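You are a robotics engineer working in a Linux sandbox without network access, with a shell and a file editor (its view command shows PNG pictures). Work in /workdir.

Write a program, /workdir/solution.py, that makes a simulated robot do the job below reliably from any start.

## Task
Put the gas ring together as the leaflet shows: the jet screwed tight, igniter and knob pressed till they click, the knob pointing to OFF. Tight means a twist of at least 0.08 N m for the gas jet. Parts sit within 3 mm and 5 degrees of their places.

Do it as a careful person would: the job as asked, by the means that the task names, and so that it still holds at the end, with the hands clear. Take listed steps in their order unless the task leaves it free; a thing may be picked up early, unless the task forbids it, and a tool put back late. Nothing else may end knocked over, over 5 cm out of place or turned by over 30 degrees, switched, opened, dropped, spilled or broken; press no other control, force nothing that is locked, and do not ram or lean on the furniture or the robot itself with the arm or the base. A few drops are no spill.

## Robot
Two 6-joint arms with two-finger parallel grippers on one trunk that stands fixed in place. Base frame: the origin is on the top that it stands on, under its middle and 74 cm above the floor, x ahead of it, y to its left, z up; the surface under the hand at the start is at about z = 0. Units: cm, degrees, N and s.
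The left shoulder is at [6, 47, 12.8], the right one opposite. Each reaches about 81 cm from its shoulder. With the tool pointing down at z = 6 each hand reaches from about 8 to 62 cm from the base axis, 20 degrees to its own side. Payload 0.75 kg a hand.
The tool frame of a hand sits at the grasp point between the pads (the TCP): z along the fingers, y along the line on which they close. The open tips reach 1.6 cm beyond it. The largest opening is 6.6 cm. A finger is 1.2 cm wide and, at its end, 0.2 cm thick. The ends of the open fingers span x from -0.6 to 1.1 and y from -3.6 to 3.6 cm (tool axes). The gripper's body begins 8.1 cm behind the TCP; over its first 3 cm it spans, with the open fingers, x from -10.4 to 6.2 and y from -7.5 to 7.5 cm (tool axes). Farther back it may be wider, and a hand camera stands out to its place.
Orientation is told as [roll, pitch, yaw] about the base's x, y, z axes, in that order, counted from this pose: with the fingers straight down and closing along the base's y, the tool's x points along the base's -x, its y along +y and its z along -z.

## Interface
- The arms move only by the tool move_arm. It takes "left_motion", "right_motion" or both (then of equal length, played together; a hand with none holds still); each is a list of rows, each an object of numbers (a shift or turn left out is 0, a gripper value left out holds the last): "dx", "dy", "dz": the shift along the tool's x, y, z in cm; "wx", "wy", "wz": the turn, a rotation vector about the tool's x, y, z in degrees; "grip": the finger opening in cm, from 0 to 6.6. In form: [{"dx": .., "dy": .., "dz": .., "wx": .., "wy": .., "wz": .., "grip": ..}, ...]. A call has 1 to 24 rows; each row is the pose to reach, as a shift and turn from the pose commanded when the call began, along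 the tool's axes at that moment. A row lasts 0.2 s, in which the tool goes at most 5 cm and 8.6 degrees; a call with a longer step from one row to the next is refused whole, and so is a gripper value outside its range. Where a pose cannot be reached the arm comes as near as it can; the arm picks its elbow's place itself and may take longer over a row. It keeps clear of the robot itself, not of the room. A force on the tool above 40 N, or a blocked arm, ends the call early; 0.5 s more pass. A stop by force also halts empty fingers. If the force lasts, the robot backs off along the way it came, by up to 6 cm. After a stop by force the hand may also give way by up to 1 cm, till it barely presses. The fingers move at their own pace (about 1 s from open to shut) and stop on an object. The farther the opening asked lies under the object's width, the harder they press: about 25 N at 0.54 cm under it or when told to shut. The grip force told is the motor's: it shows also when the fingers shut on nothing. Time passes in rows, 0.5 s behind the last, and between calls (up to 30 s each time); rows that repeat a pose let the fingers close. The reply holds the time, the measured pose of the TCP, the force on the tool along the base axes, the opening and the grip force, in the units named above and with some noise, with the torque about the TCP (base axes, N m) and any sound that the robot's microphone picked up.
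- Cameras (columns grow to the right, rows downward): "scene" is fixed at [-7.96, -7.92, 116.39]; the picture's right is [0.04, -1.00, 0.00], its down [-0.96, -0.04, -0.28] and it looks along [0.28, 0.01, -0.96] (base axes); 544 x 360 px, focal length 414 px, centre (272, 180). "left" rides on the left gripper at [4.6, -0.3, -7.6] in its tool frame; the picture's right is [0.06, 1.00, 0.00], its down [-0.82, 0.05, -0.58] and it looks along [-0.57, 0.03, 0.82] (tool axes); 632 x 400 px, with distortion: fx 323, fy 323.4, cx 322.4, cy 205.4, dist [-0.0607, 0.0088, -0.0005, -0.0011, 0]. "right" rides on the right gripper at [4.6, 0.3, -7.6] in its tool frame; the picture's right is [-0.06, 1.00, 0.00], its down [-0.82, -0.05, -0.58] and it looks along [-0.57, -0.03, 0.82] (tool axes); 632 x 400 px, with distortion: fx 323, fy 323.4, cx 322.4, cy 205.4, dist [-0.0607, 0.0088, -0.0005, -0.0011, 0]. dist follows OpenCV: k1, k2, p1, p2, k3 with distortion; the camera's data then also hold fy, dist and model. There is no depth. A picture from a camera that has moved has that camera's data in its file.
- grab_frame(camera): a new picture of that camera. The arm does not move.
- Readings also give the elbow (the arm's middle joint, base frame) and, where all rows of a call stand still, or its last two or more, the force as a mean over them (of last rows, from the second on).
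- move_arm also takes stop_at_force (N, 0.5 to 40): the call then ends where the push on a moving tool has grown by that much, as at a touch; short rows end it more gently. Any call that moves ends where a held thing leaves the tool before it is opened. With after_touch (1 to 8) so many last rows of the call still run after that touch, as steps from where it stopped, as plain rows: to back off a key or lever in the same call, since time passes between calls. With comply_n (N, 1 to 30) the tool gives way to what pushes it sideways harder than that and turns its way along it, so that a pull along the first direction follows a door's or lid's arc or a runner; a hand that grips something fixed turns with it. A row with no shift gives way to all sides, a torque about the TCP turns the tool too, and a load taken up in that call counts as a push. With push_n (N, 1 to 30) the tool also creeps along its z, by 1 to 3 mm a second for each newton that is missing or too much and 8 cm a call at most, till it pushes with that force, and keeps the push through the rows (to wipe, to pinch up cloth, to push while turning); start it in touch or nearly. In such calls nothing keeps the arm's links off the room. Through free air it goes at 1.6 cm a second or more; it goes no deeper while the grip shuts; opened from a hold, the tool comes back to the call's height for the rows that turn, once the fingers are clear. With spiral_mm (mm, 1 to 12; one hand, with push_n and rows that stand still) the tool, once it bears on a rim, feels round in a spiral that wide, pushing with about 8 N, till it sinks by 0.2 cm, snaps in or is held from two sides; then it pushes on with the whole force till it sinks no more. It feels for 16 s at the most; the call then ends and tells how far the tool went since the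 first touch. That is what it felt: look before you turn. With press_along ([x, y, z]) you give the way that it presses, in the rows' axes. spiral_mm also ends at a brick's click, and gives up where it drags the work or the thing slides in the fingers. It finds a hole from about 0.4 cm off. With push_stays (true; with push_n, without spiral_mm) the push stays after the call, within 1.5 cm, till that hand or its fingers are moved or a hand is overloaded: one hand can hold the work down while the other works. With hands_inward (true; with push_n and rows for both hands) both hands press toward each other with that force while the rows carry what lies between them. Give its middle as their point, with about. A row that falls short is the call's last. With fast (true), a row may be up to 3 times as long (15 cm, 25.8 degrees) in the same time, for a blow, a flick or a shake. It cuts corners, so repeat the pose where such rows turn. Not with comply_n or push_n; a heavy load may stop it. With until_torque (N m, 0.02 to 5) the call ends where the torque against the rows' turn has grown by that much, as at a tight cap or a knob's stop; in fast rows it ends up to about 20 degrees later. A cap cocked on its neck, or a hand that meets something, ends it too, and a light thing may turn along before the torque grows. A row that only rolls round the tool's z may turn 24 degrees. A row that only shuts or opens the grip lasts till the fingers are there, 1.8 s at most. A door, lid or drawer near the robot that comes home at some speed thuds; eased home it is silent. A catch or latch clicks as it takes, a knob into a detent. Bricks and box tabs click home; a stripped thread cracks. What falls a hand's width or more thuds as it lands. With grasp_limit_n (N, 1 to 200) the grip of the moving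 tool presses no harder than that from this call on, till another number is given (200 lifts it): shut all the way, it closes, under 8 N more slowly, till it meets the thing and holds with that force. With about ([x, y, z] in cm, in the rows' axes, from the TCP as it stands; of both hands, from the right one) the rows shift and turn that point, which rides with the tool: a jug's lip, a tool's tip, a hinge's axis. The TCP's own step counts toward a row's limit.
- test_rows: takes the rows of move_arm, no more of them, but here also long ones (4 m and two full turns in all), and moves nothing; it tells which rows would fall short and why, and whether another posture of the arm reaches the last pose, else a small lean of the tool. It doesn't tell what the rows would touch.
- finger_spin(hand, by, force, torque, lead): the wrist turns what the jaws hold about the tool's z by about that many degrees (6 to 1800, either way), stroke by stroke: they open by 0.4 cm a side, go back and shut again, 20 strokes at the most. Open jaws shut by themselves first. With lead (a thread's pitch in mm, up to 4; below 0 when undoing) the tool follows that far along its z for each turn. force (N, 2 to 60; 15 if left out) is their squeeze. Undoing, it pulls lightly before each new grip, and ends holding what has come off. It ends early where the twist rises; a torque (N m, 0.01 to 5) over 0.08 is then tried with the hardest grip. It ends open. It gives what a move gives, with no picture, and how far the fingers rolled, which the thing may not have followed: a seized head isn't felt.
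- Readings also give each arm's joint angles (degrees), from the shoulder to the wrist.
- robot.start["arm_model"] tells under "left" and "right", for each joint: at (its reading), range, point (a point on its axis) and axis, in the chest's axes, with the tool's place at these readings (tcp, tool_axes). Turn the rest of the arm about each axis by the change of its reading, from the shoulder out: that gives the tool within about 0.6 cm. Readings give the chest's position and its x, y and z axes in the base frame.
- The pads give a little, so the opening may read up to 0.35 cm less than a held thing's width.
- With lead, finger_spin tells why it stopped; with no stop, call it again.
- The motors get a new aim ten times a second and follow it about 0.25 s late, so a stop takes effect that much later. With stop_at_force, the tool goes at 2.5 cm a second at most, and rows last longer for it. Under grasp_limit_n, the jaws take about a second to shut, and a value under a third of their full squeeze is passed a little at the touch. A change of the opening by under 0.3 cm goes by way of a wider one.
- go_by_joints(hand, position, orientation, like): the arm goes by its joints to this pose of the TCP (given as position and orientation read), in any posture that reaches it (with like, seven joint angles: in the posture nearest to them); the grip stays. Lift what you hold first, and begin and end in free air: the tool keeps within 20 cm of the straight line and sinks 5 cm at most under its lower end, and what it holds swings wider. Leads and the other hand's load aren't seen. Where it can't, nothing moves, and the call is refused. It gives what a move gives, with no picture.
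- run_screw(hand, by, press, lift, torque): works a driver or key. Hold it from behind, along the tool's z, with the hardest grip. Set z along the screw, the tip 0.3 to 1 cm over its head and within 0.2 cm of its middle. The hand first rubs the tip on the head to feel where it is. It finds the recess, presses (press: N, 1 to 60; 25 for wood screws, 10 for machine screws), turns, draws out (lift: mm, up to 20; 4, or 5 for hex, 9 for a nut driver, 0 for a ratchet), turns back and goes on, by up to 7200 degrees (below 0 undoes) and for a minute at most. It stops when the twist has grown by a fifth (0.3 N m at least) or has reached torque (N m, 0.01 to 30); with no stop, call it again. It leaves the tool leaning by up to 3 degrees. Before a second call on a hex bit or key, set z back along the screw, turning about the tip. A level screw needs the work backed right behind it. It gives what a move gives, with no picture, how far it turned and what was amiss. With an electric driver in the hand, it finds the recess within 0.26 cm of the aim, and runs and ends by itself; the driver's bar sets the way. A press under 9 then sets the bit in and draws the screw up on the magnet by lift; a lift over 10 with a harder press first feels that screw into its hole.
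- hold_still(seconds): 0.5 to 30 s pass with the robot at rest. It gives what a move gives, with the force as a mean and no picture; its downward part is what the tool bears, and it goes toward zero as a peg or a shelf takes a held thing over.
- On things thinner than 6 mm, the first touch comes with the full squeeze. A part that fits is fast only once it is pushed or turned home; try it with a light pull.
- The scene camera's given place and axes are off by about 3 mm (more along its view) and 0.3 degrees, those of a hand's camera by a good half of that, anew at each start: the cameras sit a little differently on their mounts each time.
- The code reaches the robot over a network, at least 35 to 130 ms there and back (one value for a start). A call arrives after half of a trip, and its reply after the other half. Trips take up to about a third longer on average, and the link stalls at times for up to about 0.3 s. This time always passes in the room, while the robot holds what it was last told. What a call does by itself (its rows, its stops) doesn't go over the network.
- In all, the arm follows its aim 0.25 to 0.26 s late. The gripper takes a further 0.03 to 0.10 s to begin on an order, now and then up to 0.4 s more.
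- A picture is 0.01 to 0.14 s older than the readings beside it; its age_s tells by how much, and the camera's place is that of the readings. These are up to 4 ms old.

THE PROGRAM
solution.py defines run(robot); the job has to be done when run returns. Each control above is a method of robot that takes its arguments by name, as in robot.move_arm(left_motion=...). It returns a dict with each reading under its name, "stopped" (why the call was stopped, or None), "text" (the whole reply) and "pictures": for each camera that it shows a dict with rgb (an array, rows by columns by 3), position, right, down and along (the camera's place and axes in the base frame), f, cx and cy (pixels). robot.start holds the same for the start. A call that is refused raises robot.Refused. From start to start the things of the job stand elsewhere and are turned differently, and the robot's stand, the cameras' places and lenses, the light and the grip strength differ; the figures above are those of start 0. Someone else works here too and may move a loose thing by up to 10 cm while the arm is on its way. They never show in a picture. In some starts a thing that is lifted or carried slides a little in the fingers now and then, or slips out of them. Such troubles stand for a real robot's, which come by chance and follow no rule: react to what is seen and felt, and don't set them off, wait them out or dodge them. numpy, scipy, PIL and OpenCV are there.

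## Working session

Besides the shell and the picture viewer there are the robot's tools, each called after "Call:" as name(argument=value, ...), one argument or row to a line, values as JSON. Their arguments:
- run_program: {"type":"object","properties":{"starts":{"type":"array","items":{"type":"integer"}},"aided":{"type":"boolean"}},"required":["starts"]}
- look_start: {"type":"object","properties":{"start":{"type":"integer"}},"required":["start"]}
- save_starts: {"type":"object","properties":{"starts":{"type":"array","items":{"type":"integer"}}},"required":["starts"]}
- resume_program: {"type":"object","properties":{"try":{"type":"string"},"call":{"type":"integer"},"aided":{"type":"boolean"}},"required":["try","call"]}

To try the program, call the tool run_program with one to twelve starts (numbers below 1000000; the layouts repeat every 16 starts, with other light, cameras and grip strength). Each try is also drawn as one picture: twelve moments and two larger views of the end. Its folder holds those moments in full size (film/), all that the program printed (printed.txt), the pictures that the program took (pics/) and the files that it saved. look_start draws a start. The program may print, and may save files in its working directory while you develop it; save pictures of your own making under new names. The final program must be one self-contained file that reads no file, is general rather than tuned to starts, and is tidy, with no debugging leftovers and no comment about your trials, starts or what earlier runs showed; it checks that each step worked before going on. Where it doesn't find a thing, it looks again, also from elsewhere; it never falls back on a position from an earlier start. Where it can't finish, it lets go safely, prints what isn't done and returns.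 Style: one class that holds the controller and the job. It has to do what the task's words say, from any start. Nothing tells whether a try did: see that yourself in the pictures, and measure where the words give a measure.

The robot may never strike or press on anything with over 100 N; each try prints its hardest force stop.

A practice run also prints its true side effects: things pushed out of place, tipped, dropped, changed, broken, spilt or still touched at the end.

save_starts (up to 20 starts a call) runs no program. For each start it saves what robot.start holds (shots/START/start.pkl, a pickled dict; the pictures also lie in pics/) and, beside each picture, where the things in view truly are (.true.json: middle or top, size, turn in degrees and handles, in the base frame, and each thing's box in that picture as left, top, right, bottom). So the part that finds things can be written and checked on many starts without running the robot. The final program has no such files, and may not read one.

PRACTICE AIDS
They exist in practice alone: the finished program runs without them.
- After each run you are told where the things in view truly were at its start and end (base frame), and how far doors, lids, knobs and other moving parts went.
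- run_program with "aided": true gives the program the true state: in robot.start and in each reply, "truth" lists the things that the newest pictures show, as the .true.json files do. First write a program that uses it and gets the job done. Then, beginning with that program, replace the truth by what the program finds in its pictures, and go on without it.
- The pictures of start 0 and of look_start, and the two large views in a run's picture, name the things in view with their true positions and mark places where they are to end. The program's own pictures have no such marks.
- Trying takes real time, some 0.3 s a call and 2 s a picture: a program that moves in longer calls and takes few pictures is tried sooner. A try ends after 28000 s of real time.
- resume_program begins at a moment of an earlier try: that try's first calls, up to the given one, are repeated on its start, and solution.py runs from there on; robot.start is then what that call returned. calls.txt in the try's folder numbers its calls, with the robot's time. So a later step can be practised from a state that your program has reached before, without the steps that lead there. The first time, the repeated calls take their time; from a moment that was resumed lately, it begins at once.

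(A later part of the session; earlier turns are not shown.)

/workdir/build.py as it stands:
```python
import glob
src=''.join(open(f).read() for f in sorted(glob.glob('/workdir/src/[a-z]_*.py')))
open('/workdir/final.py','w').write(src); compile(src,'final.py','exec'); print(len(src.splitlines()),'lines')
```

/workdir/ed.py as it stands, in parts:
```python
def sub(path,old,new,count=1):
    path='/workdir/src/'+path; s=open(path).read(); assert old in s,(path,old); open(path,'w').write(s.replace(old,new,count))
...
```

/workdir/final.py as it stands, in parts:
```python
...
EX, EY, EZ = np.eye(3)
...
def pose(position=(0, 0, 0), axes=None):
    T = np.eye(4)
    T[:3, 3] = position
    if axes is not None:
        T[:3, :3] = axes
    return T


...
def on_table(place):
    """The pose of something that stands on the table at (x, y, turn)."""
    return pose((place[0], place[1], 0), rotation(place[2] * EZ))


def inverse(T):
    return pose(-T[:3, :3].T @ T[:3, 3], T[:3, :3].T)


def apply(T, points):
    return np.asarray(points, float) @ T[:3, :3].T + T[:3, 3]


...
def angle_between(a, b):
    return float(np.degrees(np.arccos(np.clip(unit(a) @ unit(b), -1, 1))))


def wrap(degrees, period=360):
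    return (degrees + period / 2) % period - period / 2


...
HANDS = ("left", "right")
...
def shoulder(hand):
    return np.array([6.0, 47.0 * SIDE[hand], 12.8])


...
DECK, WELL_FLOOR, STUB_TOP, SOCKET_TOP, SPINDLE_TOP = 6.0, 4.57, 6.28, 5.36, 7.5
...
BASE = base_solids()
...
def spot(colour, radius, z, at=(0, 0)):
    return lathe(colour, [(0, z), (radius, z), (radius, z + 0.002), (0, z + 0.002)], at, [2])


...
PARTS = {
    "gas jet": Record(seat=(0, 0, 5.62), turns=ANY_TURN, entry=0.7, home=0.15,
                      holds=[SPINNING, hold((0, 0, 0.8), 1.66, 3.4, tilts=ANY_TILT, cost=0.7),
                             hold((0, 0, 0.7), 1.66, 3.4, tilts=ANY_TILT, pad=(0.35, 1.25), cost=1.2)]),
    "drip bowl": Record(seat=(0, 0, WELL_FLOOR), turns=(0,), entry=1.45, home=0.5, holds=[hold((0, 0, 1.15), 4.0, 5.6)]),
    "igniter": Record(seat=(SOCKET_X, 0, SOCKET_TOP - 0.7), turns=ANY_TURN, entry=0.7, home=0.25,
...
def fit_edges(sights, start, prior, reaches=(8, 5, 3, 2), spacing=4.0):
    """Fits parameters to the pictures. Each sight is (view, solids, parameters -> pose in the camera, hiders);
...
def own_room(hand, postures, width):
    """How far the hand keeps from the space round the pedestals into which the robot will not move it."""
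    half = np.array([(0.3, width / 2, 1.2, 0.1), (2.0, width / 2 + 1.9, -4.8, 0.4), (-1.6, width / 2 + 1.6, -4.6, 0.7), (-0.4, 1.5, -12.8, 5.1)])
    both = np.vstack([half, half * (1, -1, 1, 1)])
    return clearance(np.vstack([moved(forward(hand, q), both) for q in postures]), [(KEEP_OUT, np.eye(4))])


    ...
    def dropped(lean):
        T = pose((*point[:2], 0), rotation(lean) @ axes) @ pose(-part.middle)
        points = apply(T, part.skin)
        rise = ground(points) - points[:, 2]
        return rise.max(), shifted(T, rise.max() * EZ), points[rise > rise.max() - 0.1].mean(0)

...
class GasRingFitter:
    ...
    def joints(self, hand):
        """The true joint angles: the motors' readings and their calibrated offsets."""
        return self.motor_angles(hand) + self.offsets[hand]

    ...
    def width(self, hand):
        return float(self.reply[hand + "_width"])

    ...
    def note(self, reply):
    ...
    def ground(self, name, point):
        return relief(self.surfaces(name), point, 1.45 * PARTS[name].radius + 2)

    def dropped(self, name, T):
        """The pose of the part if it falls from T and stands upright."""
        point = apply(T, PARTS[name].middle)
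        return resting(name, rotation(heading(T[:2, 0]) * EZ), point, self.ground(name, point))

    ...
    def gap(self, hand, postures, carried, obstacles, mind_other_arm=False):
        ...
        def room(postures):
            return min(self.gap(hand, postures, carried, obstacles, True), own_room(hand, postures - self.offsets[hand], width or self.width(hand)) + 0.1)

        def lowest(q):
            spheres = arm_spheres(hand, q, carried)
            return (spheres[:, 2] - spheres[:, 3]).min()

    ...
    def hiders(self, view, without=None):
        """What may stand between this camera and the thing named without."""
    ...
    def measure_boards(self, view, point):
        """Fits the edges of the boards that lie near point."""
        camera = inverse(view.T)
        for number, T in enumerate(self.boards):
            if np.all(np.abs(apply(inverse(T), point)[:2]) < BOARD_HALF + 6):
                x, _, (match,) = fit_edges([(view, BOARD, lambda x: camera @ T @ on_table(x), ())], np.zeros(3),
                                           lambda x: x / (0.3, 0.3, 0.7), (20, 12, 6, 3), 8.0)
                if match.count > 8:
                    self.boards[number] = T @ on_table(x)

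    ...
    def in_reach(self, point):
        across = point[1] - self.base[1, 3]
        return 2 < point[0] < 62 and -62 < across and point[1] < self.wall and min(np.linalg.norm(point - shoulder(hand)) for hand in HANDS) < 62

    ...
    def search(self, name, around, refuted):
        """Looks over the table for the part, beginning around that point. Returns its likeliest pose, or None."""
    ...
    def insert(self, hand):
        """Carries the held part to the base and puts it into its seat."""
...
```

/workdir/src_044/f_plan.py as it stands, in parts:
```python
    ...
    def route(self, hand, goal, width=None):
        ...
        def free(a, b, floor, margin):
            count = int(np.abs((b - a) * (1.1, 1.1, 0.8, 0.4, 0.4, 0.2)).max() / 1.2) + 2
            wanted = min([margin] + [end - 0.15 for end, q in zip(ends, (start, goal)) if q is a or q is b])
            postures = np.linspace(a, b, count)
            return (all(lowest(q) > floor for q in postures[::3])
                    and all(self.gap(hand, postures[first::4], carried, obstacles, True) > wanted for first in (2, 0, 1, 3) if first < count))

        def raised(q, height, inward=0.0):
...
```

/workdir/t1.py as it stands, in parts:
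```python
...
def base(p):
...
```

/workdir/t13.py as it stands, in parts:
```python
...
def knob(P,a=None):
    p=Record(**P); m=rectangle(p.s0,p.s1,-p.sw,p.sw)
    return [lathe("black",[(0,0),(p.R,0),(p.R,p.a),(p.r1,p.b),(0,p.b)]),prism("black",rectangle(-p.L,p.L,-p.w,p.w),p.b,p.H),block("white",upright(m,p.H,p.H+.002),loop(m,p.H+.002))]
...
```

```bash
cd /workdir; cat src/d_world.py; sed -n 1,150p src/g_survey.py; cat src/z_run.py
```

```text
# ---------------------------------------------------------------- room and clearance

ROOMY = 1.5


def distance_to(solid, points):
    """Distance of points from a solid; below zero inside."""
    if solid.faces is not None:
        return (points @ solid.faces[0].T - solid.faces[1]).max(1)
    local = points - solid.at
    p = np.c_[np.hypot(local[:, 0], local[:, 1]), local[:, 2]][:, None] - solid.profile
    side = np.roll(solid.profile, -1, 0) - solid.profile
    along = np.clip(np.sum(p * side, 2) / np.sum(side * side, 1), 0, 1)
    distance = np.linalg.norm(p - along[..., None] * side, axis=2).min(1)
    crossed = ((p[..., 1] > 0) != (p[..., 1] > side[:, 1])) & (p[..., 0] < p[..., 1] * side[:, 0] / (side[:, 1] + 1e-12))
    return np.where(crossed.sum(1) % 2, -distance, distance)


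def clearance(spheres, obstacles):
    """Least gap (ROOMY at most) between spheres (x, y, z, radius) and obstacles (solids, pose)."""
    least, reach = ROOMY, spheres[:, 3:] + ROOMY
    for solids, T in obstacles:
        local = (spheres[:, :3] - T[:3, 3]) @ T[:3, :3]
        low, high = np.array([s.low for s in solids]), np.array([s.high for s in solids])
        near = np.flatnonzero(np.all((local + reach > low.min(0)) & (local - reach < high.max(0)), 1))
        if len(near):
            touches = np.all(((local + reach)[near, None] > low) & ((local - reach)[near, None] < high), 2)
            for number in np.flatnonzero(touches.any(0)):
                some = near[touches[:, number]]
                least = min(least, (distance_to(solids[number], local[some]) - spheres[some, 3]).min())
    return least


def moved(T, spheres):
    return np.c_[apply(T, spheres[:, :3]), spheres[:, 3]]


HAND_BODY = np.array([(x, y, -9.8, 2.7) for x in (-1.7, 1.7) for y in (-6, -3, 0, 3, 6)]
                     + [(5.3, y, -8.3, 2.0) for y in (-0.6, 0.6)] + [(-9, y, -12.2, 3.6) for y in (-1, 1)]
                     + [(-5, 0, -12.5, 2.8), (0, 0, -14, 4.0), (0, 0, -19.5, 4.3)])
FINGER = np.array([(x0 + (x1 - x0) * u, y0 + (y1 - y0) * v, z, radius)
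                   for z, x0, x1, y0, y1, radius in ((1.55, -0.15, 0.85, 0.05, 0.15, 0.05), (1.0, -0.35, 0.95, 0.05, 0.4, 0.05),
                                                     (0.3, -0.6, 1.1, 0.1, 0.7, 0.05), (-0.6, -0.9, 1.25, 0.2, 1.1, 0.1),
                                                     (-1.7, -1.3, 1.45, 0.3, 1.6, 0.2), (-2.9, -1.7, 1.7, 0.5, 2.1, 0.3),
                                                     (-4.2, -2.2, 2.3, 0.7, 2.5, 0.5), (-5.6, -2.6, 2.7, 1.0, 2.3, 0.9))
                   for u in (0, 0.5, 1) for v in (0, 1)])


def finger_spheres(width):
    one = FINGER + (0, width / 2, 0, 0)
    return np.vstack([one, one * (1, -1, 1, 1)])


def arm_spheres(hand, q, carried):
    """Spheres that fill the arm and its hand; carried are further ones that ride on the tool."""
    upper, fore, _, _, tool = arm_frames(hand, q)
    links = [(*apply(upper, (x, 0, z)), 4.6) for x, z in ((0, 12), (0, 18), (0, 24), (0, 29.5), (6, 30))]
    links += [(*apply(fore, (0, 0, z)), 4.3) for z in (6, 12, 18, 24)]
    return np.vstack([links, moved(tool, np.vstack([HAND_BODY, carried]))])


def blank(view, mask, spheres):
    """Clears the mask where the picture shows these spheres."""
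    spheres = moved(inverse(view.T), spheres)
    for pixel, (x, y, depth, radius) in zip(to_pixels(view, spheres[:, :3]), spheres):
        if depth > radius:
            size = view.lens[0, 0] * (radius + 0.5) * np.linalg.norm((x, y, depth)) / depth ** 2
            cv2.circle(mask, tuple(map(int, pixel)), int(size), 0, -1)


def joint_strain(q):
    """How awkward a posture is: 0 for an easy one, infinite for one that the arm cannot hold."""
    if q is None:
        return np.inf
    room = np.minimum(q - JOINT_LOW, JOINT_HIGH - q)
    if room.min() < 3 or q[2] < 26 or q[4] < 14 or abs(q[3]) > 110:
        return np.inf
    return float(np.sum(ramp(12 - room, 0, 9) ** 2) + 2 * ramp(50 - q[2], 0, 24) ** 2 + ramp(40 - q[4], 0, 26) ** 2
                 + 0.3 * (q[3] / 60) ** 2 + 0.15 * (q[5] / 120) ** 2)


TABLE = [block("wood", upright(rectangle(-60, 140, -140, 140), -30, 0))]
BOARD_TOP = 1.0
BOARD_HALF = np.array([15.0, 12.5])
BOARD = [prism("blue", rectangle(-BOARD_HALF[0], BOARD_HALF[0], -BOARD_HALF[1], BOARD_HALF[1]), 0, BOARD_TOP)]
HOLDER = [lathe("blue", [(0.35, BOARD_TOP), (1.05, BOARD_TOP), (1.05, 2.0), (0.35, 2.0)], (-9.3, 0))]
# In the base's frame: the leaflet that stands behind it, and the gas inlet on its back.
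BEHIND = [block("paper", [(x, y, z) for x, z in ((14.55, 0), (33.85, 0), (24.2, 26.5)) for y in (-25, 25)]),
          block("brass", upright(rectangle(10.5, 12.8, -8.3, -6.1), 1.9, 4.1))]
WALL = [block("wall", upright(rectangle(-100, 150, 0, 40), 0, 120))]
MAST = [lathe("robot", [(0, 0), (6, 0), (6, 12), (5, 16), (5, 70), (0, 70)])]
PEDESTALS = [lathe("robot", [(0, 0), (10.5, 0), (10.5, 7), (6.5, 12), (5.5, 17), (0, 17)], shoulder(hand)[:2]) for hand in HANDS]
KEEP_OUT = [lathe("robot", [(0, -2), (11.5, -2), (11.5, 9.4), (0, 9.4)], shoulder(hand)[:2]) for hand in HANDS]


def own_room(hand, postures, width):
    """How far the hand keeps from the space round the pedestals into which the robot will not move it."""
    half = np.array([(0.3, width / 2, 1.2, 0.1), (2.0, width / 2 + 1.9, -4.8, 0.4), (-1.6, width / 2 + 1.6, -4.6, 0.7), (-0.4, 1.5, -12.8, 5.1)])
    both = np.vstack([half, half * (1, -1, 1, 1)])
    return clearance(np.vstack([moved(forward(hand, q), both) for q in postures]), [(KEEP_OUT, np.eye(4))])

    # ------------------------------------------------------------ finding the base

    def scene_view(self):
        """A picture of the fixed camera, with the arms masked."""
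        view = self.grab("scene")
        for hand in HANDS:
            blank(view, view.free, arm_spheres(hand, self.joints(hand), finger_spheres(self.width(hand))))
        return view

    def base_in_scene(self):
        """The base's pose as the fixed camera shows it, or None."""
        view, best = self.scene_view(), Record(T=None, merit=0.44)
        camera, hiders = inverse(view.T), [(PARTS[name].solids, pose(PARTS[name].seat)) for name in self.fitted]
        for T in itertools.islice(spot_base(view), 20):
            x, _, (match,) = fit_edges([(view, BASE, lambda x: camera @ T @ on_table(x), [(solids, camera @ T @ seat) for solids, seat in hiders])],
                                       np.zeros(3), lambda x: x / (3, 3, 8), (14, 10, 8, 6, 4, 3, 2), 2.5)
            best = max(best, Record(T=T @ on_table(x), merit=match.share * match.count / (match.count + 20)), key=lambda fit: fit.merit)
            if best.merit > 0.55:
                break
        return best.T

    def base_from_above(self, hand):
        """The base's pose as that hand's camera shows it, or None."""
        self.park(OTHER[hand])
        self.park(hand, LOOKOUT)
        view = self.look(hand)
        for guess in itertools.islice(spot_base(view), 6):
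            sighting = self.see_base(view, guess)
            if sighting:
                T = view.T @ sighting.seen
                return on_table((*apply(T, (0, 0, DECK))[:2], heading(T[:2, 0])))
        return None

    def find_base(self):
        """Takes the arms aside and finds the base. If they hide it there, they move; last, the hands' cameras look for it."""
        def looks():
            for aside in (PARKED, (30, 44, 34), (46, 46, 16)):
                for hand in HANDS:
                    self.park(hand, aside)
                yield self.base_in_scene()
            yield from map(self.base_from_above, HANDS)

        T = next((T for T in looks() if T is not None), None)
        if T is None:
            raise Trouble("the base was not found")
        if self.base is None or np.linalg.norm(difference(T, self.base) / (1.5, 1.5, 1, 1, 1, 4)) > 1:
            self.move_base(T)
        self.base_lost = False

    def viewpoint(self, hand, target, distance, yaw, tilt, row=-0.15):
        """The tool's pose from which the camera shows target that far away, above the fingers."""
        camera = pose(axes=rotation(yaw * EZ) @ rotation(tilt * EY) @ TOOL_DOWN) @ self.mount[hand]
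        return shifted(camera @ inverse(self.mount[hand]), target - apply(camera, distance * unit((0, row, 1))))

    def easy(self, hand, T, obstacles, strain=1.6):
        q = joints_for(hand, T)
        return (joint_strain(q) < strain and not self.is_barred(hand, T)
                and min(self.gap(hand, [q], self.carried(hand, WIDE), obstacles), own_room(hand, [q - self.offsets[hand]], WIDE)) > 1.3)

    def base_viewpoints(self, hand):
        """Yields poses of the tool from which its camera shows much of the base."""
        for yaw, tilt, distance in CALIBRATION_VIEWS:
            poses = (self.viewpoint(hand, apply(self.base, (-5, aside * SIDE[hand], DECK)), distance, yaw * SIDE[hand], tilt)
                     for aside in range(0, 14, 2))
            yield from itertools.islice((T for T in poses if self.easy(hand, T, self.obstacles())), 1)

    def find_base_again(self):
        """Finds the base, which may have been pushed, and measures its place from near by."""
        self.find_base()
        for hand in HANDS:
            for T in itertools.islice(self.base_viewpoints(hand), 2):
                self.travel(hand, T, WIDE)
                if self.measure_base(self.look(hand)) is not None:
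                    return

    def calibrate(self):
        """Finds each camera's place on its hand and the offsets of the joints, from pictures of the base."""
        both = []
        for hand in HANDS:
            views, sightings = [], []
            for T in self.base_viewpoints(hand):
                self.travel(hand, T, 3.5 if len(views) == 1 else WIDE)
                views.append(self.look(hand))
                if len(views) >= 4:
                    self.calibrate_mount(hand, views)
                    sightings = [found for found in (self.see_base(self.place_view(view), self.base) for view in views) if found]
                if len(sightings) >= 4:
                    break
            if len(sightings) < 3:
                raise Trouble("the %s camera does not make out the base" % hand)
            both += sightings
            self.park(hand)
        self.solve_offsets(both)

    # ------------------------------------------------------------ looking for parts

    def sweep(self, cells, wanted, reach=44):
        """Yields pictures that show the cells (points), the most wanted ones first, until next to none is left unseen."""
        wanted = np.array(wanted, float)
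        total = wanted.sum()
        while wanted.sum() > 0.004 * total:
            options, obstacles, now = [], self.obstacles(), {hand: self.joints(hand) for hand in HANDS}
            for target in cells[self.chance.choice(len(cells), 500, p=wanted / wanted.sum())]:
                hand = HANDS[int(target[1] < self.chance.normal(0, 8))]
                T = self.viewpoint(hand, target, self.chance.uniform(0.65, 0.85) * reach, self.chance.uniform(-180, 180),
                                   self.chance.uniform(-40, 5), self.chance.uniform(-0.4, -0.1))
                q = joints_for(hand, T)
                if joint_strain(q) < 1.6 and T[0, 3] > 8 and abs(T[1, 3]) < 55:
                    options.append(Record(hand=hand, T=T, shown=self.shown(hand, T, cells, reach),
                                          effort=100 + np.abs(q - now[hand]).max() + 30 * (hand != self.busy)))

            def worth(option):
                return wanted @ option.shown / option.effort

            options = list(itertools.islice((o for o in sorted(options, key=worth, reverse=True) if self.easy(o.hand, o.T, obstacles)), 8))
            for option in options:
                option.shown &= self.unhidden(apply(option.T, self.mount[option.hand][:3, 3]), cells)
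            best = max(options, key=worth, default=None)
            if best is None or wanted @ best.shown < 0.002 * total:
                return
            wanted[best.shown] = 0
            self.travel(best.hand, best.T, WIDE)
            yield self.look(best.hand)

    def shown(self, hand, T, cells, reach):
        """Which cells the camera has well in its picture with the tool at T."""
        lens = Record(**{**vars(self.lenses[hand]), "T": T @ self.mount[hand]})
        ray = cells - lens.T[:3, 3]
        distance = np.linalg.norm(ray, axis=1)
        return (sample(lens.free, project(lens, cells)) > 0.99) & (distance < reach) & (ray[:, 2] < -0.6 * distance)

    def unhidden(self, eye, cells):
        return first_hit(self.furniture(), eye, unit(cells - eye)) > np.linalg.norm(cells - eye, axis=1) - 0.5

    def table_mask(self, view, things):
        """Where the picture shows neither these things nor the robot."""
        height, width = view.free.shape
        rays = camera_rays(view, np.mgrid[0:height:4, 0:width:4][::-1].reshape(2, -1).T + 1.5) @ view.T[:3, :3].T
        clear = np.isinf(first_hit(things, view.T[:3, 3], rays)).reshape(-(-height // 4), -1).astype(np.float32)
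        mask = view.free * cv2.resize(cv2.erode(clear, np.ones((3, 3), np.uint8)), (width, height), interpolation=cv2.INTER_NEAREST)
        for hand in HANDS:
            spheres = arm_spheres(hand, view.postures[hand], finger_spheres(WIDE)[::3])
            blank(view, mask, spheres[:9] if hand == view.hand else spheres)
        return mask

    def in_reach(self, point):
        across = point[1] - self.base[1, 3]
        return 2 < point[0] < 62 and -62 < across and point[1] < self.wall and min(np.linalg.norm(point - shoulder(hand)) for hand in HANDS) < 62



def run(robot):
    GasRingFitter(robot).run()
```

```bash
cd /workdir; echo '{}' > hooks.json; python build.py; python - <<'E'
import ast,re
src=open('final.py').read(); t=ast.parse(src)
names=[n.name for n in ast.walk(t) if isinstance(n,(ast.FunctionDef,ast.ClassDef))]
names+=[x.id for n in t.body if isinstance(n,ast.Assign) for tg in n.targets for x in ast.walk(tg) if isinstance(x,ast.Name)]
print('unused',[n for n in set(names) if len(re.findall(r'\b'+n+r'\b',src))<2])
attrs=set(re.findall(r'self\.(\w+) = ',src)); print('attr once',[a for a in attrs if len(re.findall(r'\.'+a+r'\b',src))<2])
for f in ast.walk(t):
    if isinstance(f,ast.FunctionDef):
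        st={x.id for x in ast.walk(f) if isinstance(x,ast.Name) and isinstance(x.ctx,ast.Store)}|{a.arg for a in f.args.args}
        ld={x.id for x in ast.walk(f) if isinstance(x,ast.Name) and isinstance(x.ctx,ast.Load)}
        u=st-ld-{'_','self'}
        if u: print(f.name,u)
L=src.splitlines(); print(max(map(len,L)),sum(len(l)>140 for l in L),[i+1 for i,l in enumerate(L) if len(l)>150])
print([l for l in L if re.search(r'print\(|open\(|import ',l)])
E
head -3 final.py; cat src/d_vision.py | head -130
```

```text
2206 lines
unused ['SPINDLE_TOP', '__init__']
attr once []
154 10 [1284]
['import itertools', 'import re', 'from types import SimpleNamespace as Record', 'import cv2', 'import numpy as np', 'from scipy.optimize import least_squares', 'from scipy.spatial import ConvexHull', 'from scipy.spatial.distance import cdist', 'from scipy.spatial.transform import Rotation', '        print("Not fitted: %s (%s)." % (", ".join(undone), self.trouble) if undone else "The gas ring is put together.")']
import itertools
import re
from types import SimpleNamespace as Record


# ---------------------------------------------------------------- matching edges


def tones(rgb):
    """Log brightness, yellowness and redness."""
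    r, g, b = np.moveaxis(np.log(rgb + 6), -1, 0)
    return (r + g + b) / 3, g - b, r - g


def ramp(value, low, high):
    return np.clip((value - low) / (high - low), 0, 1)


def edge_profiles(view, uv, edges, reach):
    """Strength of a fitting edge at whole-pixel steps (-reach .. reach) along the normal of each edge point."""
    steps = np.arange(-reach - 2, reach + 3.0)
    line = uv[:, None] + edges.normals[:, None] * steps[:, None]
    across = 0.8 * edges.normals[:, None, ::-1] * [1, -1]
    rgb = (sample(view.rgb, line - across) + sample(view.rgb, line) + sample(view.rgb, line + across)) / 3
    free = sample(view.free, line) > 0.99
    strength = np.linalg.norm(rgb[:, 3:-1] - rgb[:, 1:-3], axis=2)
    light, yellow, red = (tone[:, :-4] - tone[:, 4:] for tone in tones(rgb))
    gate = np.ones_like(strength)
    for colour, change in (("black", -2.5 * light), ("brass", 3 * yellow), ("red", 3 * red), ("blue", -2 * (yellow + red))):
        sign = ((edges.behind == colour).astype(float) - (edges.ahead == colour))[:, None]
        gate = np.where(sign != 0, ramp(sign * change, 0.1, 0.7), gate)
    faint = edges.open & (edges.behind == "black") & (edges.ahead == "black")
    gain = np.where(faint, 7, 3) / (rgb.mean((1, 2)) + 40)
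    return strength, gate * (free[:, :-4] & free[:, 4:]) * np.tanh(gain[:, None] * strength)


def find_edges(view, uv, edges, reach):
    """For each edge point the offset of the best edge along its normal, and how clear that edge is (0 to 1)."""
    strength, score = edge_profiles(view, uv, edges, reach + 1)
    before, here, after = strength[:, :-2], strength[:, 1:-1], strength[:, 2:]
    steps = np.arange(-reach, reach + 1.0)
    score = score[:, 1:-1] * ((here >= before) & (here > after))
    best = np.argmax(score * np.exp(-0.7 * (steps / reach) ** 2), 1)
    rows = np.arange(len(uv))
    a, b, c = before[rows, best], here[rows, best], after[rows, best]
    return steps[best] + np.clip(0.5 * (a - c) / np.minimum(a - 2 * b + c, -1e-6), -0.5, 0.5), score[rows, best]


def trust(edges):
    """Outlines between two colours count fully, creases within one colour little."""
    return np.where(edges.behind != edges.ahead, 1.0, np.where(edges.open, 0.35, 0.15))


def fit_edges(sights, start, prior, reaches=(8, 5, 3, 2), spacing=4.0):
    """Fits parameters to the pictures. Each sight is (view, solids, parameters -> pose in the camera, hiders);
    prior(parameters) gives further residuals in standard deviations.
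    Returns the parameters, their covariance, and for each sight the share and count of its outline that is matched."""
    x = np.array(start, float)
    for reach in reaches:
        found = []
        for view, solids, place, hiders in sights:
            edges = visible_edges(solids, view, place(x), spacing, hiders)
            uv = to_pixels(view, apply(place(x), edges.points))
            offset, score = find_edges(view, uv, edges, reach)
            found.append(Record(view=view, place=place, edges=edges, score=score, aim=uv + offset[:, None] * edges.normals))

        def misses(p):
            return [np.sum((to_pixels(f.view, apply(f.place(p), f.edges.points)) - f.aim) * f.edges.normals, 1) for f in found]

        weight = np.concatenate([f.score * trust(f.edges) for f in found]) / EDGE_NOISE ** 2
        for scale in (0.5 * reach, 0.3 * reach, 0.22 * reach):
            now, extra = np.concatenate(misses(x)), prior(x)
            slope = np.array([np.r_[np.concatenate(misses(x + d)) - now, prior(x + d) - extra] for d in 1e-3 * np.eye(len(x))]).T / 1e-3
            w = np.r_[weight * (2.0 / reach) / (1 + (now / scale) ** 2) ** 2, np.ones(len(extra))]
            information = slope.T @ (slope * w[:, None]) + 1e-6 * np.eye(len(x))
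            x = x - np.linalg.solve(information, slope.T @ (w * np.r_[now, extra]))
    shares = []
    for f, miss in zip(found, misses(x)):
        outline = trust(f.edges) == 1
        matched = outline & (np.abs(miss) < 1.0) & (f.score > 0.12)
        weight = trust(f.edges)
        quality = weight @ (np.exp(-miss ** 2) * ramp(f.score, 0.05, 0.35)) / (weight.sum() + 4)
        shares.append(Record(share=matched.sum() / max(outline.sum(), 1), count=int(matched.sum()), quality=quality))
    return x, np.linalg.inv(information), shares


EDGE_NOISE = 0.8


def tone_slopes(view, blur):
    if blur not in view.slopes:
        tone = np.dstack(tones(cv2.GaussianBlur(view.rgb, (0, 0), blur))).astype(np.float32)
        clear = cv2.erode(view.free, np.ones((2 * int(1.5 * blur + 1) + 1,) * 2, np.uint8))[..., None]
        view.slopes[blur] = [cv2.Sobel(tone, cv2.CV_32F, *way, scale=blur / 3.2) * clear for way in ((1, 0), (0, 1))]
    return view.slopes[blur]


def search_shift(view, solids, in_camera, radius, step=2.0, hiders=(), spacing=7.0):
    """Slides a thing's outline over the picture. Returns its score (0 to 1) and its pose at the best place."""
    edges = visible_edges(solids, view, in_camera, spacing, hiders)
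    use = trust(edges) > 0.2
    if use.sum() < 6:
        return 0.0, in_camera
    grid = np.arange(-int(radius / step), int(radius / step) + 1) * step
    shifts = np.array([(u, v) for u in grid for v in grid if np.hypot(u, v) <= radius + 1e-6])
    where = to_pixels(view, apply(in_camera, edges.points[use]))[:, None] + shifts
    along_u, along_v = (sample(slope, where) for slope in tone_slopes(view, 0.6 * step))
    normals = edges.normals[use]
    rise = along_u * normals[:, 0, None, None] + along_v * normals[:, 1, None, None]
    response = np.sqrt(rise ** 2 @ np.array([1.0, 6.0, 6.0]))
    for colour, change in (("black", 0.6 * rise[..., 0]), ("brass", -0.8 * rise[..., 1]), ("red", -rise[..., 2])):
        sign = ((edges.behind[use] == colour).astype(float) - (edges.ahead[use] == colour))[:, None]
        response = np.where(sign != 0, np.maximum(sign * change, 0), response)
    china = (edges.behind[use] == "china").astype(float) - (edges.ahead[use] == "china")
    response *= np.where(china[:, None] * rise[..., 0] > 0, 0.3, 1.0)
    weight = trust(edges)[use]
    scores = weight @ np.tanh(3.5 * response) / weight.sum()
    best = int(np.argmax(scores))
    middle = np.median(where[:, len(shifts) // 2], 0)
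    a, b = camera_rays(view, [middle, middle + shifts[best]])
    return float(scores[best]), pose(axes=swing(a, b)) @ in_camera
```

```bash
cd /workdir; awk 'length>140{print FILENAME":"FNR": "$0}' src/*.py; grep -n "SPINDLE_TOP" src/*.py *.py | grep -v "^final\|^solution" | cut -c1-120
```

```text
src/d_world.py:100:     half = np.array([(0.3, width / 2, 1.2, 0.1), (2.0, width / 2 + 1.9, -4.8, 0.4), (-1.6, width / 2 + 1.6, -4.6, 0.7), (-0.4, 1.5, -12.8, 5.1)])
src/d_xfind.py:156:     leans = range(0, 29 if np.linalg.norm(overhang) > 0.25 * part.radius and np.ptp(ground(apply(dropped(0 * EZ)[1], part.skin))) > 0.2 else 1)
src/e_ctrl.py:122:         self.note(self.robot.go_by_joints(hand=hand, position=T[:3, 3].tolist(), orientation=angles.tolist(), like=np.insert(q, 2, 0).tolist()))
src/f_plan.py:54:             return min(self.gap(hand, postures, carried, obstacles, True), own_room(hand, postures - self.offsets[hand], width or self.width(hand)) + 0.1)
src/f_plan.py:64:             return all(lowest(q) > floor for q in postures[::3]) and all(room(postures[first::4]) > wanted for first in (2, 0, 1, 3) if first < count)
src/g_see.py:42:         score, found = search_shift(view, part.solids, seen, radius, max(2, round(radius / 20)), self.hiders(view, name), 4.0 + part.radius / 2)
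src/g_survey.py:16:             x, _, (match,) = fit_edges([(view, BASE, lambda x: camera @ T @ on_table(x), [(solids, camera @ T @ seat) for solids, seat in hiders])],
src/g_survey.py:149:         return 2 < point[0] < 62 and -62 < across and point[1] < self.wall and min(np.linalg.norm(point - shoulder(hand)) for hand in HANDS) < 62
src/g_survey.py:185:         spots = [spot for spot in spots if self.in_reach(spot.point) and all(np.linalg.norm((spot.point - point)[:2]) > 1.5 for point in refuted)]
src/g_survey.py:223:                 return option.cost + np.abs(option.q - self.joints(option.hand)).max() / 120 + (0.4 + 2 * len(taken)) * (option.hand != self.busy)
src/c_models.py:25:DECK, WELL_FLOOR, STUB_TOP, SOCKET_TOP, SPINDLE_TOP = 6.0, 4.57, 6.28, 5.36, 7.5
```

```bash
cd /workdir; cat src/d_xfind.py
```

```text
# ---------------------------------------------------------------- spotting things on the table

GRID = 0.25
PLAN = np.stack(np.meshgrid(np.arange(0, 68, GRID), np.arange(-72, 82, GRID), indexing="ij"), -1)


def from_above(view, mask, z):
    """The picture laid onto the level z of PLAN, and where that holds."""
    points = np.dstack([PLAN, np.full(PLAN.shape[:2], z)])
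    pixels, ray = project(view, points), points - view.T[:3, 3]
    distance = np.linalg.norm(ray, axis=2)
    rgb = cv2.GaussianBlur(view.rgb, (0, 0), float(np.clip(0.08 * view.lens[0, 0] / abs(ray[0, 0, 2]), 0.5, 3)))
    return sample(rgb, pixels), (sample(mask, pixels) > 0.99) & (distance < 56) & (ray[..., 2] < -0.45 * distance)


def likeness(view, rgb, colour):
    """A measure that is greater on things of that colour than on the table or on a board."""
    light, yellow, red = np.array(tones(rgb)) - view.grey[:, None, None]
    return {"black": -2.5 * light, "brass": 5 * (yellow - 0.7 * red), "china": 2.5 * light - 4 * np.hypot(yellow, red),
            "steel": 0.6 * light - 6 * np.hypot(yellow, red), "blue": -4 * (yellow + red)}[colour]


def spot_base(view):
    """Yields poses at which the picture shows a white box of the base's size on the coloured table, the likeliest first."""
    light, yellow, red = tones(cv2.GaussianBlur(view.rgb, (0, 0), 1.0))
    table = project(view, [(x, y, 0) for x in range(5, 55, 2) for y in range(-55, 56, 2)])
    table = table[sample(view.free, table) > 0.99]
    brightest = np.argsort(sample(light, table))[-len(table) // 16:]
    white = [np.median(sample(tone, table[brightest])) for tone in (light, yellow, red)]
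    whiteness = ramp(light - white[0], -0.9, -0.4) * ramp(np.hypot(yellow - white[1], red - white[2]), 0.2, 0.08)
    whiteness = ((whiteness - 0.5) * view.free).astype(np.float32)
    deck = np.array([(x, y, DECK) for x in np.arange(-14.5, 10, 2) for y in np.arange(-10.5, 11, 3)])
    walls = np.array(upright(np.linspace(BASE_OUTLINE, np.roll(BASE_OUTLINE, 1, 0), 8)[1:-1].reshape(-1, 2), 1, 3.5))
    shell, guesses, given = np.array(upright(BASE_OUTLINE, 0, DECK)), [], []
    for x, y, yaw in itertools.product(range(20, 54, 2), range(-24, 25, 2), range(-30, 31, 10)):
        T = on_table((x, y, yaw))
        hull = cv2.convexHull(project(view, apply(T, shell)).astype(np.float32))[:, 0]
        around = hull.mean(0) + 1.22 * (np.linspace(hull, np.roll(hull, 1, 0), 6) - hull.mean(0))
        inside = sum(sample(whiteness, project(view, apply(T, points))).mean() for points in (deck, walls))
        guesses.append((inside - 2 * sample(whiteness, around).mean(), T))
    for _, T in sorted(guesses, key=lambda guess: -guess[0]):
        if all(np.linalg.norm(difference(T, other) / (3, 3, 1, 1, 1, 12)) > 1 for other in given):
            given.append(T)
            yield T


def blueness(views, z):
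    """The level z of PLAN, from 1 on a board to -1 on wood; 0 where it is grey or no picture shows it."""
    total, count = np.zeros((2, *PLAN.shape[:2]), np.float32)
    for view in views:
        rgb, valid = from_above(view, view.table, z)
        total += valid * np.clip(likeness(view, rgb, "blue"), -1, 1)
        count += valid
    return total / np.maximum(count, 1)


def spot_boards(blue):
    """Poses of the board-sized blue rectangles."""
    blue, boards, middle = blue.copy(), [], np.array(blue.shape[::-1]) / 2
    while True:
        found = []
        for turn in range(-90, 90, 2):
            warp = cv2.getRotationMatrix2D(middle, -turn, 1)
            warp[:, 2] += 350 - middle
            mean = cv2.blur(cv2.warpAffine(blue, warp, (700, 700)), tuple(int(size) for size in 2 * BOARD_HALF[::-1] / GRID))
            _, score, _, pixel = cv2.minMaxLoc(mean)
            found.append((score, *(PLAN[0, 0] + GRID * (cv2.invertAffineTransform(warp) @ (*pixel, 1))[::-1]), turn))
        score, *place = max(found)
        if score < 0.25:
            return boards
        boards.append(on_table(place))
        blue[np.all(np.abs((PLAN - place[:2]) @ boards[-1][:2, :2]) < BOARD_HALF + 1, 2)] = -1


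def wood_ends(blue):
    """The y at which the table ends on the left, as far as the pictures show it."""
    far = blue[PLAN[:, 0, 0] > 20][:, PLAN[0, :, 1] > 50]
    evidence = np.sum(far < -0.6, 0) - 2 * np.sum((np.abs(far) < 0.4) & (far != 0), 0)
    return 50 + GRID * float(np.argmax(np.cumsum(evidence)))


def contrast_peaks(measure, valid, pairs, count=3):
    """Places on PLAN where the measure is greater at the first than at the second point of the pairs, as (score, x, y)."""
    rows, columns = (np.flatnonzero(valid.any(axis)) for axis in (1, 0))
    if not len(rows):
        return []
    box = slice(rows[0], rows[-1] + 1), slice(columns[0], columns[-1] + 1)
    steps = np.round(np.asarray(pairs) / GRID).astype(int)
    margin, (height, width) = np.abs(steps).max(), valid[box].shape
    padded = np.pad(np.where(valid, measure, np.nan)[box].astype(np.float32), margin, constant_values=np.nan)
    total, seen = np.zeros((2, height, width), np.float32)
    for pair in steps + margin:
        inner, outer = (padded[i:i + height, j:j + width] for i, j in pair)
        step = np.tanh(inner - outer)
        total += np.nan_to_num(step)
        seen += ~np.isnan(step)
    score = cv2.GaussianBlur(total / np.maximum(seen, 0.75 * len(pairs)), (0, 0), 0.8)
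    i, j = np.nonzero((score > 0.3) & (score == cv2.dilate(score, np.ones((9, 9), np.uint8))))
    return sorted(zip(score[i, j], *PLAN[box][i, j].T), reverse=True)[:count]


def ring_pairs(inner, outer, count=12):
    return [(inner * way, outer * way) for way in (rotation(a * EZ)[:2, 0] for a in np.arange(count) * 360 / count)]


def frame_pairs(turn):
    return [(apply(turned(EZ, turn + quarter), [(FOOT, y, 0), (FOOT + out, y, 0)])[:, :2])
            for quarter in (0, 90, 180, 270) for y, out in ((-6, -1.3), (-3, 1.3), (3, -1.3), (6, 1.3))]


# How each part shows from above: its colour, the height of what shows, and for each turn pairs of points on and beside it.
SIGNS = {"gas jet": ("brass", 0.8, {0: ring_pairs(0.4, 1.7)}),
         "drip bowl": ("black", 1.2, {0: ring_pairs(6.3, 8.8, 16)}),
         "igniter": ("china", 1.2, {0: ring_pairs(0.1, 1.3)}),
         "burner body": ("steel", 2.4, {0: ring_pairs(1.8, 4.4)}),
         "flame crown": ("brass", 0.9, {0: ring_pairs(2.7, 4.1) + ring_pairs(2.7, 1.2, 6)}),
         "burner cover": ("black", 1.0, {0: ring_pairs(2.1, 4.1)}),
         "pan support": ("black", 2.2, {turn: frame_pairs(turn) for turn in range(0, 90, 5)}),
         "control knob": ("black", 0.8, {0: ring_pairs(1.1, 3.0)})}


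def spot_part(name, view, mask, level=BOARD_TOP / 2):
    """Places where the part may lie on that level, the likeliest first."""
    colour, height, patterns = SIGNS[name]
    rgb, valid = from_above(view, mask, level + height)
    measure, spots = likeness(view, rgb, colour), []
    for score, x, y, turn in sorted(((*peak, turn) for turn, pairs in patterns.items()
                                     for peak in contrast_peaks(measure, valid, pairs)), reverse=True):
        if all(np.hypot(*(spot.point[:2] - (x, y))) > 1.5 for spot in spots):
            spots.append(Record(score=float(score), point=np.array([x, y, level + height]), turn=turn, view=view))
    return spots[:3]


def relief(things, point, reach):
    """A function that gives the height of these things under points up to reach from point."""
    steps, eye = np.linspace(-reach, reach, 100), np.array([point[0], point[1], 1e3])
    rays = unit(np.stack([*np.meshgrid(steps, steps, indexing="ij"), np.full((100, 100), -1e3)], -1).reshape(-1, 3))
    near = [(solids, T) for solids, T in things if clearance(np.array([(*point[:2], 2, 1.5 * reach + 4)]), [(solids, T)]) < 0]
    heights = (1e3 + rays[:, 2] * first_hit(near, eye, rays)).reshape(100, 100)
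    return lambda points: heights[tuple(np.clip((points[:, :2] - eye[:2]) * 49.5 / reach + 50, 0, 99).astype(int).T)]


def resting(name, axes, point, ground):
    """The pose in which a part with these axes comes to rest over point. Where its middle overhangs an edge, it leans."""
    part = PARTS[name]

    def dropped(lean):
        T = pose((*point[:2], 0), rotation(lean) @ axes) @ pose(-part.middle)
        points = apply(T, part.skin)
        rise = ground(points) - points[:, 2]
        return rise.max(), shifted(T, rise.max() * EZ), points[rise > rise.max() - 0.1].mean(0)

    overhang = np.cross(EZ, point - dropped(0 * EZ)[2])
    leans = range(0, 29 if np.linalg.norm(overhang) > 0.25 * part.radius and np.ptp(ground(apply(dropped(0 * EZ)[1], part.skin))) > 0.2 else 1)
    return min((dropped(lean * unit(overhang)) for lean in leans), key=lambda option: option[0])[1]


def rests_about(name, axes, point, ground):
    """The different ways in which a part with these axes can rest near point."""
    poses = []
    for shift in ((0, 0, 0), (0.7, 0, 0), (-0.7, 0, 0), (0, 0.7, 0), (0, -0.7, 0)):
        T = resting(name, axes, point + shift, ground)
        if all(np.linalg.norm(difference(T, other)[2:] / (0.3, 6, 6, 6)) > 1 for other in poses):
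            poses.append(T)
    return poses


def marked_turns(name, T, view):
    """The two turns about the part's axis at which its mark stands out most, above all by being brighter."""
    turns = np.arange(0, 360, 2.0)
    on, beside = (project(view, [apply(T @ turned(EZ, turn), points) for turn in turns]) for points in MARKS[name])
    light, yellow, red = np.subtract(tones(sample(view.rgb, on)), tones(sample(view.rgb, beside)))
    contrast = np.tanh(1.5 * np.maximum(light, -0.4 * light) + 2 * np.hypot(yellow, red))
    contrast = np.mean(contrast * (sample(view.free, on) * sample(view.free, beside) > 0.99), 1)
    contrast = cv2.GaussianBlur(np.tile(contrast, 3), (0, 0), 1.0)[len(turns):-len(turns), 0]
    first = turns[np.argmax(contrast)]
    return first, turns[np.argmax(contrast - 9 * (np.abs(wrap(turns - first)) < 40))]


def bore_agreement(view, T, hiders):
    """From 1, where the jet's end that faces the camera looks as it should (a dull bore or a brass nozzle), to -1."""
    facing, shades = unit(view.T[:3, 3] - T[:3, 3]) @ T[:3, 2], []
    for radius in (0.2, 0.64):
        points = apply(inverse(view.T) @ T, circle(radius, JET_BARREL * (facing > 0)))
        points = points[first_hit(hiders, np.zeros(3), unit(points)) > np.linalg.norm(points, axis=1)]
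        if len(points) < 4:
            return 0.0
        shades.append(np.median(likeness(view, sample(view.rgb, to_pixels(view, points))[None], "brass")))
    return float(np.sign(facing) * ramp(abs(facing), 0.35, 0.65) * (1 - 2 * ramp(shades[1] - shades[0], 0.3, 0.9)))


def tilt_of(T):
    return angle_between(T[:3, 2], EZ)
```

```bash
cd /workdir; cat > e3.py <<'E'
from ed import sub
sub('a_geom.py','import itertools\n','''"""Puts a gas ring together with two arms: jet, drip bowl, igniter, burner body, flame crown, cover, pan support and knob.

The parts and the base are found by matching their shapes to the edges in the hands' pictures. Units are cm, degrees and N.
"""

import itertools
''')
sub('c_models.py','DECK, WELL_FLOOR, STUB_TOP, SOCKET_TOP, SPINDLE_TOP = 6.0, 4.57, 6.28, 5.36, 7.5','DECK, WELL_FLOOR, STUB_TOP, SOCKET_TOP = 6.0, 4.57, 6.28, 5.36')
sub('d_world.py','''(2.0, width / 2 + 1.9, -4.8, 0.4), (-1.6''','''(2.0, width / 2 + 1.9, -4.8, 0.4),
                     (-1.6''')
sub('d_xfind.py','''    leans = range(0, 29 if np.linalg.norm(overhang) > 0.25 * part.radius and np.ptp(ground(apply(dropped(0 * EZ)[1], part.skin))) > 0.2 else 1)
''','''    uneven = np.ptp(ground(apply(dropped(0 * EZ)[1], part.skin))) > 0.2
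    leans = range(29 if uneven and np.linalg.norm(overhang) > 0.25 * part.radius else 1)
''')
sub('e_ctrl.py','''        self.note(self.robot.go_by_joints(hand=hand, position=T[:3, 3].tolist(), orientation=angles.tolist(), like=np.insert(q, 2, 0).tolist()))
''','''        self.note(self.robot.go_by_joints(hand=hand, position=T[:3, 3].tolist(), orientation=angles.tolist(),
                                          like=np.insert(q, 2, 0).tolist()))
''')
sub('f_plan.py','''            return min(self.gap(hand, postures, carried, obstacles, True), own_room(hand, postures - self.offsets[hand], width or self.width(hand)) + 0.1)
''','''            return min(self.gap(hand, postures, carried, obstacles, True),
                       own_room(hand, postures - self.offsets[hand], width or self.width(hand)) + 0.1)
''')
sub('f_plan.py','''            return all(lowest(q) > floor for q in postures[::3]) and all(room(postures[first::4]) > wanted for first in (2, 0, 1, 3) if first < count)
''','''            return (all(lowest(q) > floor for q in postures[::3])
                    and all(room(postures[first::4]) > wanted for first in (2, 0, 1, 3) if first < count))
''')
sub('g_see.py','''max(2, round(radius / 20)), self.hiders(view, name), 4.0''','''max(2, round(radius / 20)),
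                                    self.hiders(view, name), 4.0''')
sub('g_survey.py','''            x, _, (match,) = fit_edges([(view, BASE, lambda x: camera @ T @ on_table(x), [(solids, camera @ T @ seat) for solids, seat in hiders])],
''','''            hiders = [(PARTS[name].solids, camera @ T @ pose(PARTS[name].seat)) for name in self.fitted]
            x, _, (match,) = fit_edges([(view, BASE, lambda x: camera @ T @ on_table(x), hiders)],
''')
sub('g_survey.py','''        camera, hiders = inverse(view.T), [(PARTS[name].solids, pose(PARTS[name].seat)) for name in self.fitted]
''','''        camera = inverse(view.T)
''')
sub('g_survey.py','''        across = point[1] - self.base[1, 3]
        return 2 < point[0] < 62 and -62 < across and point[1] < self.wall and min(np.linalg.norm(point - shoulder(hand)) for hand in HANDS) < 62
''','''        nearest = min(np.linalg.norm(point - shoulder(hand)) for hand in HANDS)
        return 2 < point[0] < 62 and self.base[1, 3] - 62 < point[1] < self.wall and nearest < 62
''')
sub('g_survey.py','''        spots = [spot for spot in spots if self.in_reach(spot.point) and all(''','''        spots = [spot for spot in spots
                 if self.in_reach(spot.point) and all(''')
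sub('g_survey.py','''                return option.cost + np.abs(option.q - self.joints(option.hand)).max() / 120 + (0.4 + 2 * len(taken)) * (option.hand != self.busy)
''','''                swap = (0.4 + 2 * len(taken)) * (option.hand != self.busy)
                return option.cost + np.abs(option.q - self.joints(option.hand)).max() / 120 + swap
''')
sub('d_vision.py','''

EDGE_NOISE = 0.8

''','''
''')
sub('d_vision.py','''matching edges

''','''matching edges

EDGE_NOISE = 0.8

''')
sub('d_xfind.py','''

def tilt_of(T):
    return angle_between(T[:3, 2], EZ)
''','')
sub('a_geom.py','''def wrap(''','''def tilt_of(T):
    return angle_between(T[:3, 2], EZ)


def wrap(''')
E
python e3.py; python build.py; awk 'length>140' final.py | wc -l; python - <<'E'
import re
s=open('/workdir/final.py').read()
print([s[m.start()-60:m.end()+40] for m in re.finditer(r'\n\n\n\n',s)][:3])
print([s[m.start()-60:m.end()+40] for m in re.finditer(r'[^\n]\n\n?(def|class) ',s)][:3])
E
grep -n "^ *#" final.py | cut -c1-150; cp final.py solution.py; cp final.py final_053.py; python -c "import solution"; cp -r src src_053
```

```text
2219 lines
0
[]
[]
17:# ---------------------------------------------------------------- poses (4 x 4, cm)
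104:# ---------------------------------------------------------------- cameras
156:# ---------------------------------------------------------------- solids
291:# ---------------------------------------------------------------- the arms
299:# The hand's turn and lean, and the camera's distance, for the pictures of the base that calibrate an arm.
358:# ---------------------------------------------------------------- shapes of the hand and of the parts (cm)
379:# The base's frame: on the table under the middle of the well, x away from the knob.
462:# In the leaflet's order. seat: the part's place in the base's frame; turns: the turns about its axis that it may have there;
463:# entry: how far above its seat the part first meets something; home: how far above its rest it surely has gone in.
507:# The tilts at which each part can rest.
510:# The tilts at which a fallen part may be set down on its way back to upright, the best first.
512:# Further grips that serve only to take a part to a better place.
516:# How far above its seat a part rests before it is screwed or pressed home.
519:# The wrist's stroke and the length of the jet's thread in degrees, and the twist (N m) that a tight jet withstands.
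521:# The part that guides another into its seat.
523:# What tells how a part is turned: pairs of points on its mark and beside it.
528:# ---------------------------------------------------------------- matching edges
645:# ---------------------------------------------------------------- room and clearance
731:# In the base's frame: the leaflet that stands behind it, and the gas inlet on its back.
748:# ---------------------------------------------------------------- spotting things on the table
858:# How each part shows from above: its colour, the height of what shows, and for each turn pairs of points on and beside it.
974:    # ------------------------------------------------------------ readings
1026:    # ------------------------------------------------------------ moving
1171:    # ------------------------------------------------------------ looking
1201:    # ------------------------------------------------------------ calibration
1239:    # ------------------------------------------------------------ planning
1462:    # ------------------------------------------------------------ measuring
1593:    # ------------------------------------------------------------ finding the base
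1688:    # ------------------------------------------------------------ looking for parts
1901:    # ------------------------------------------------------------ taking and leaving parts
1991:    # ------------------------------------------------------------ fitting parts
2137:    # ------------------------------------------------------------ the job
```

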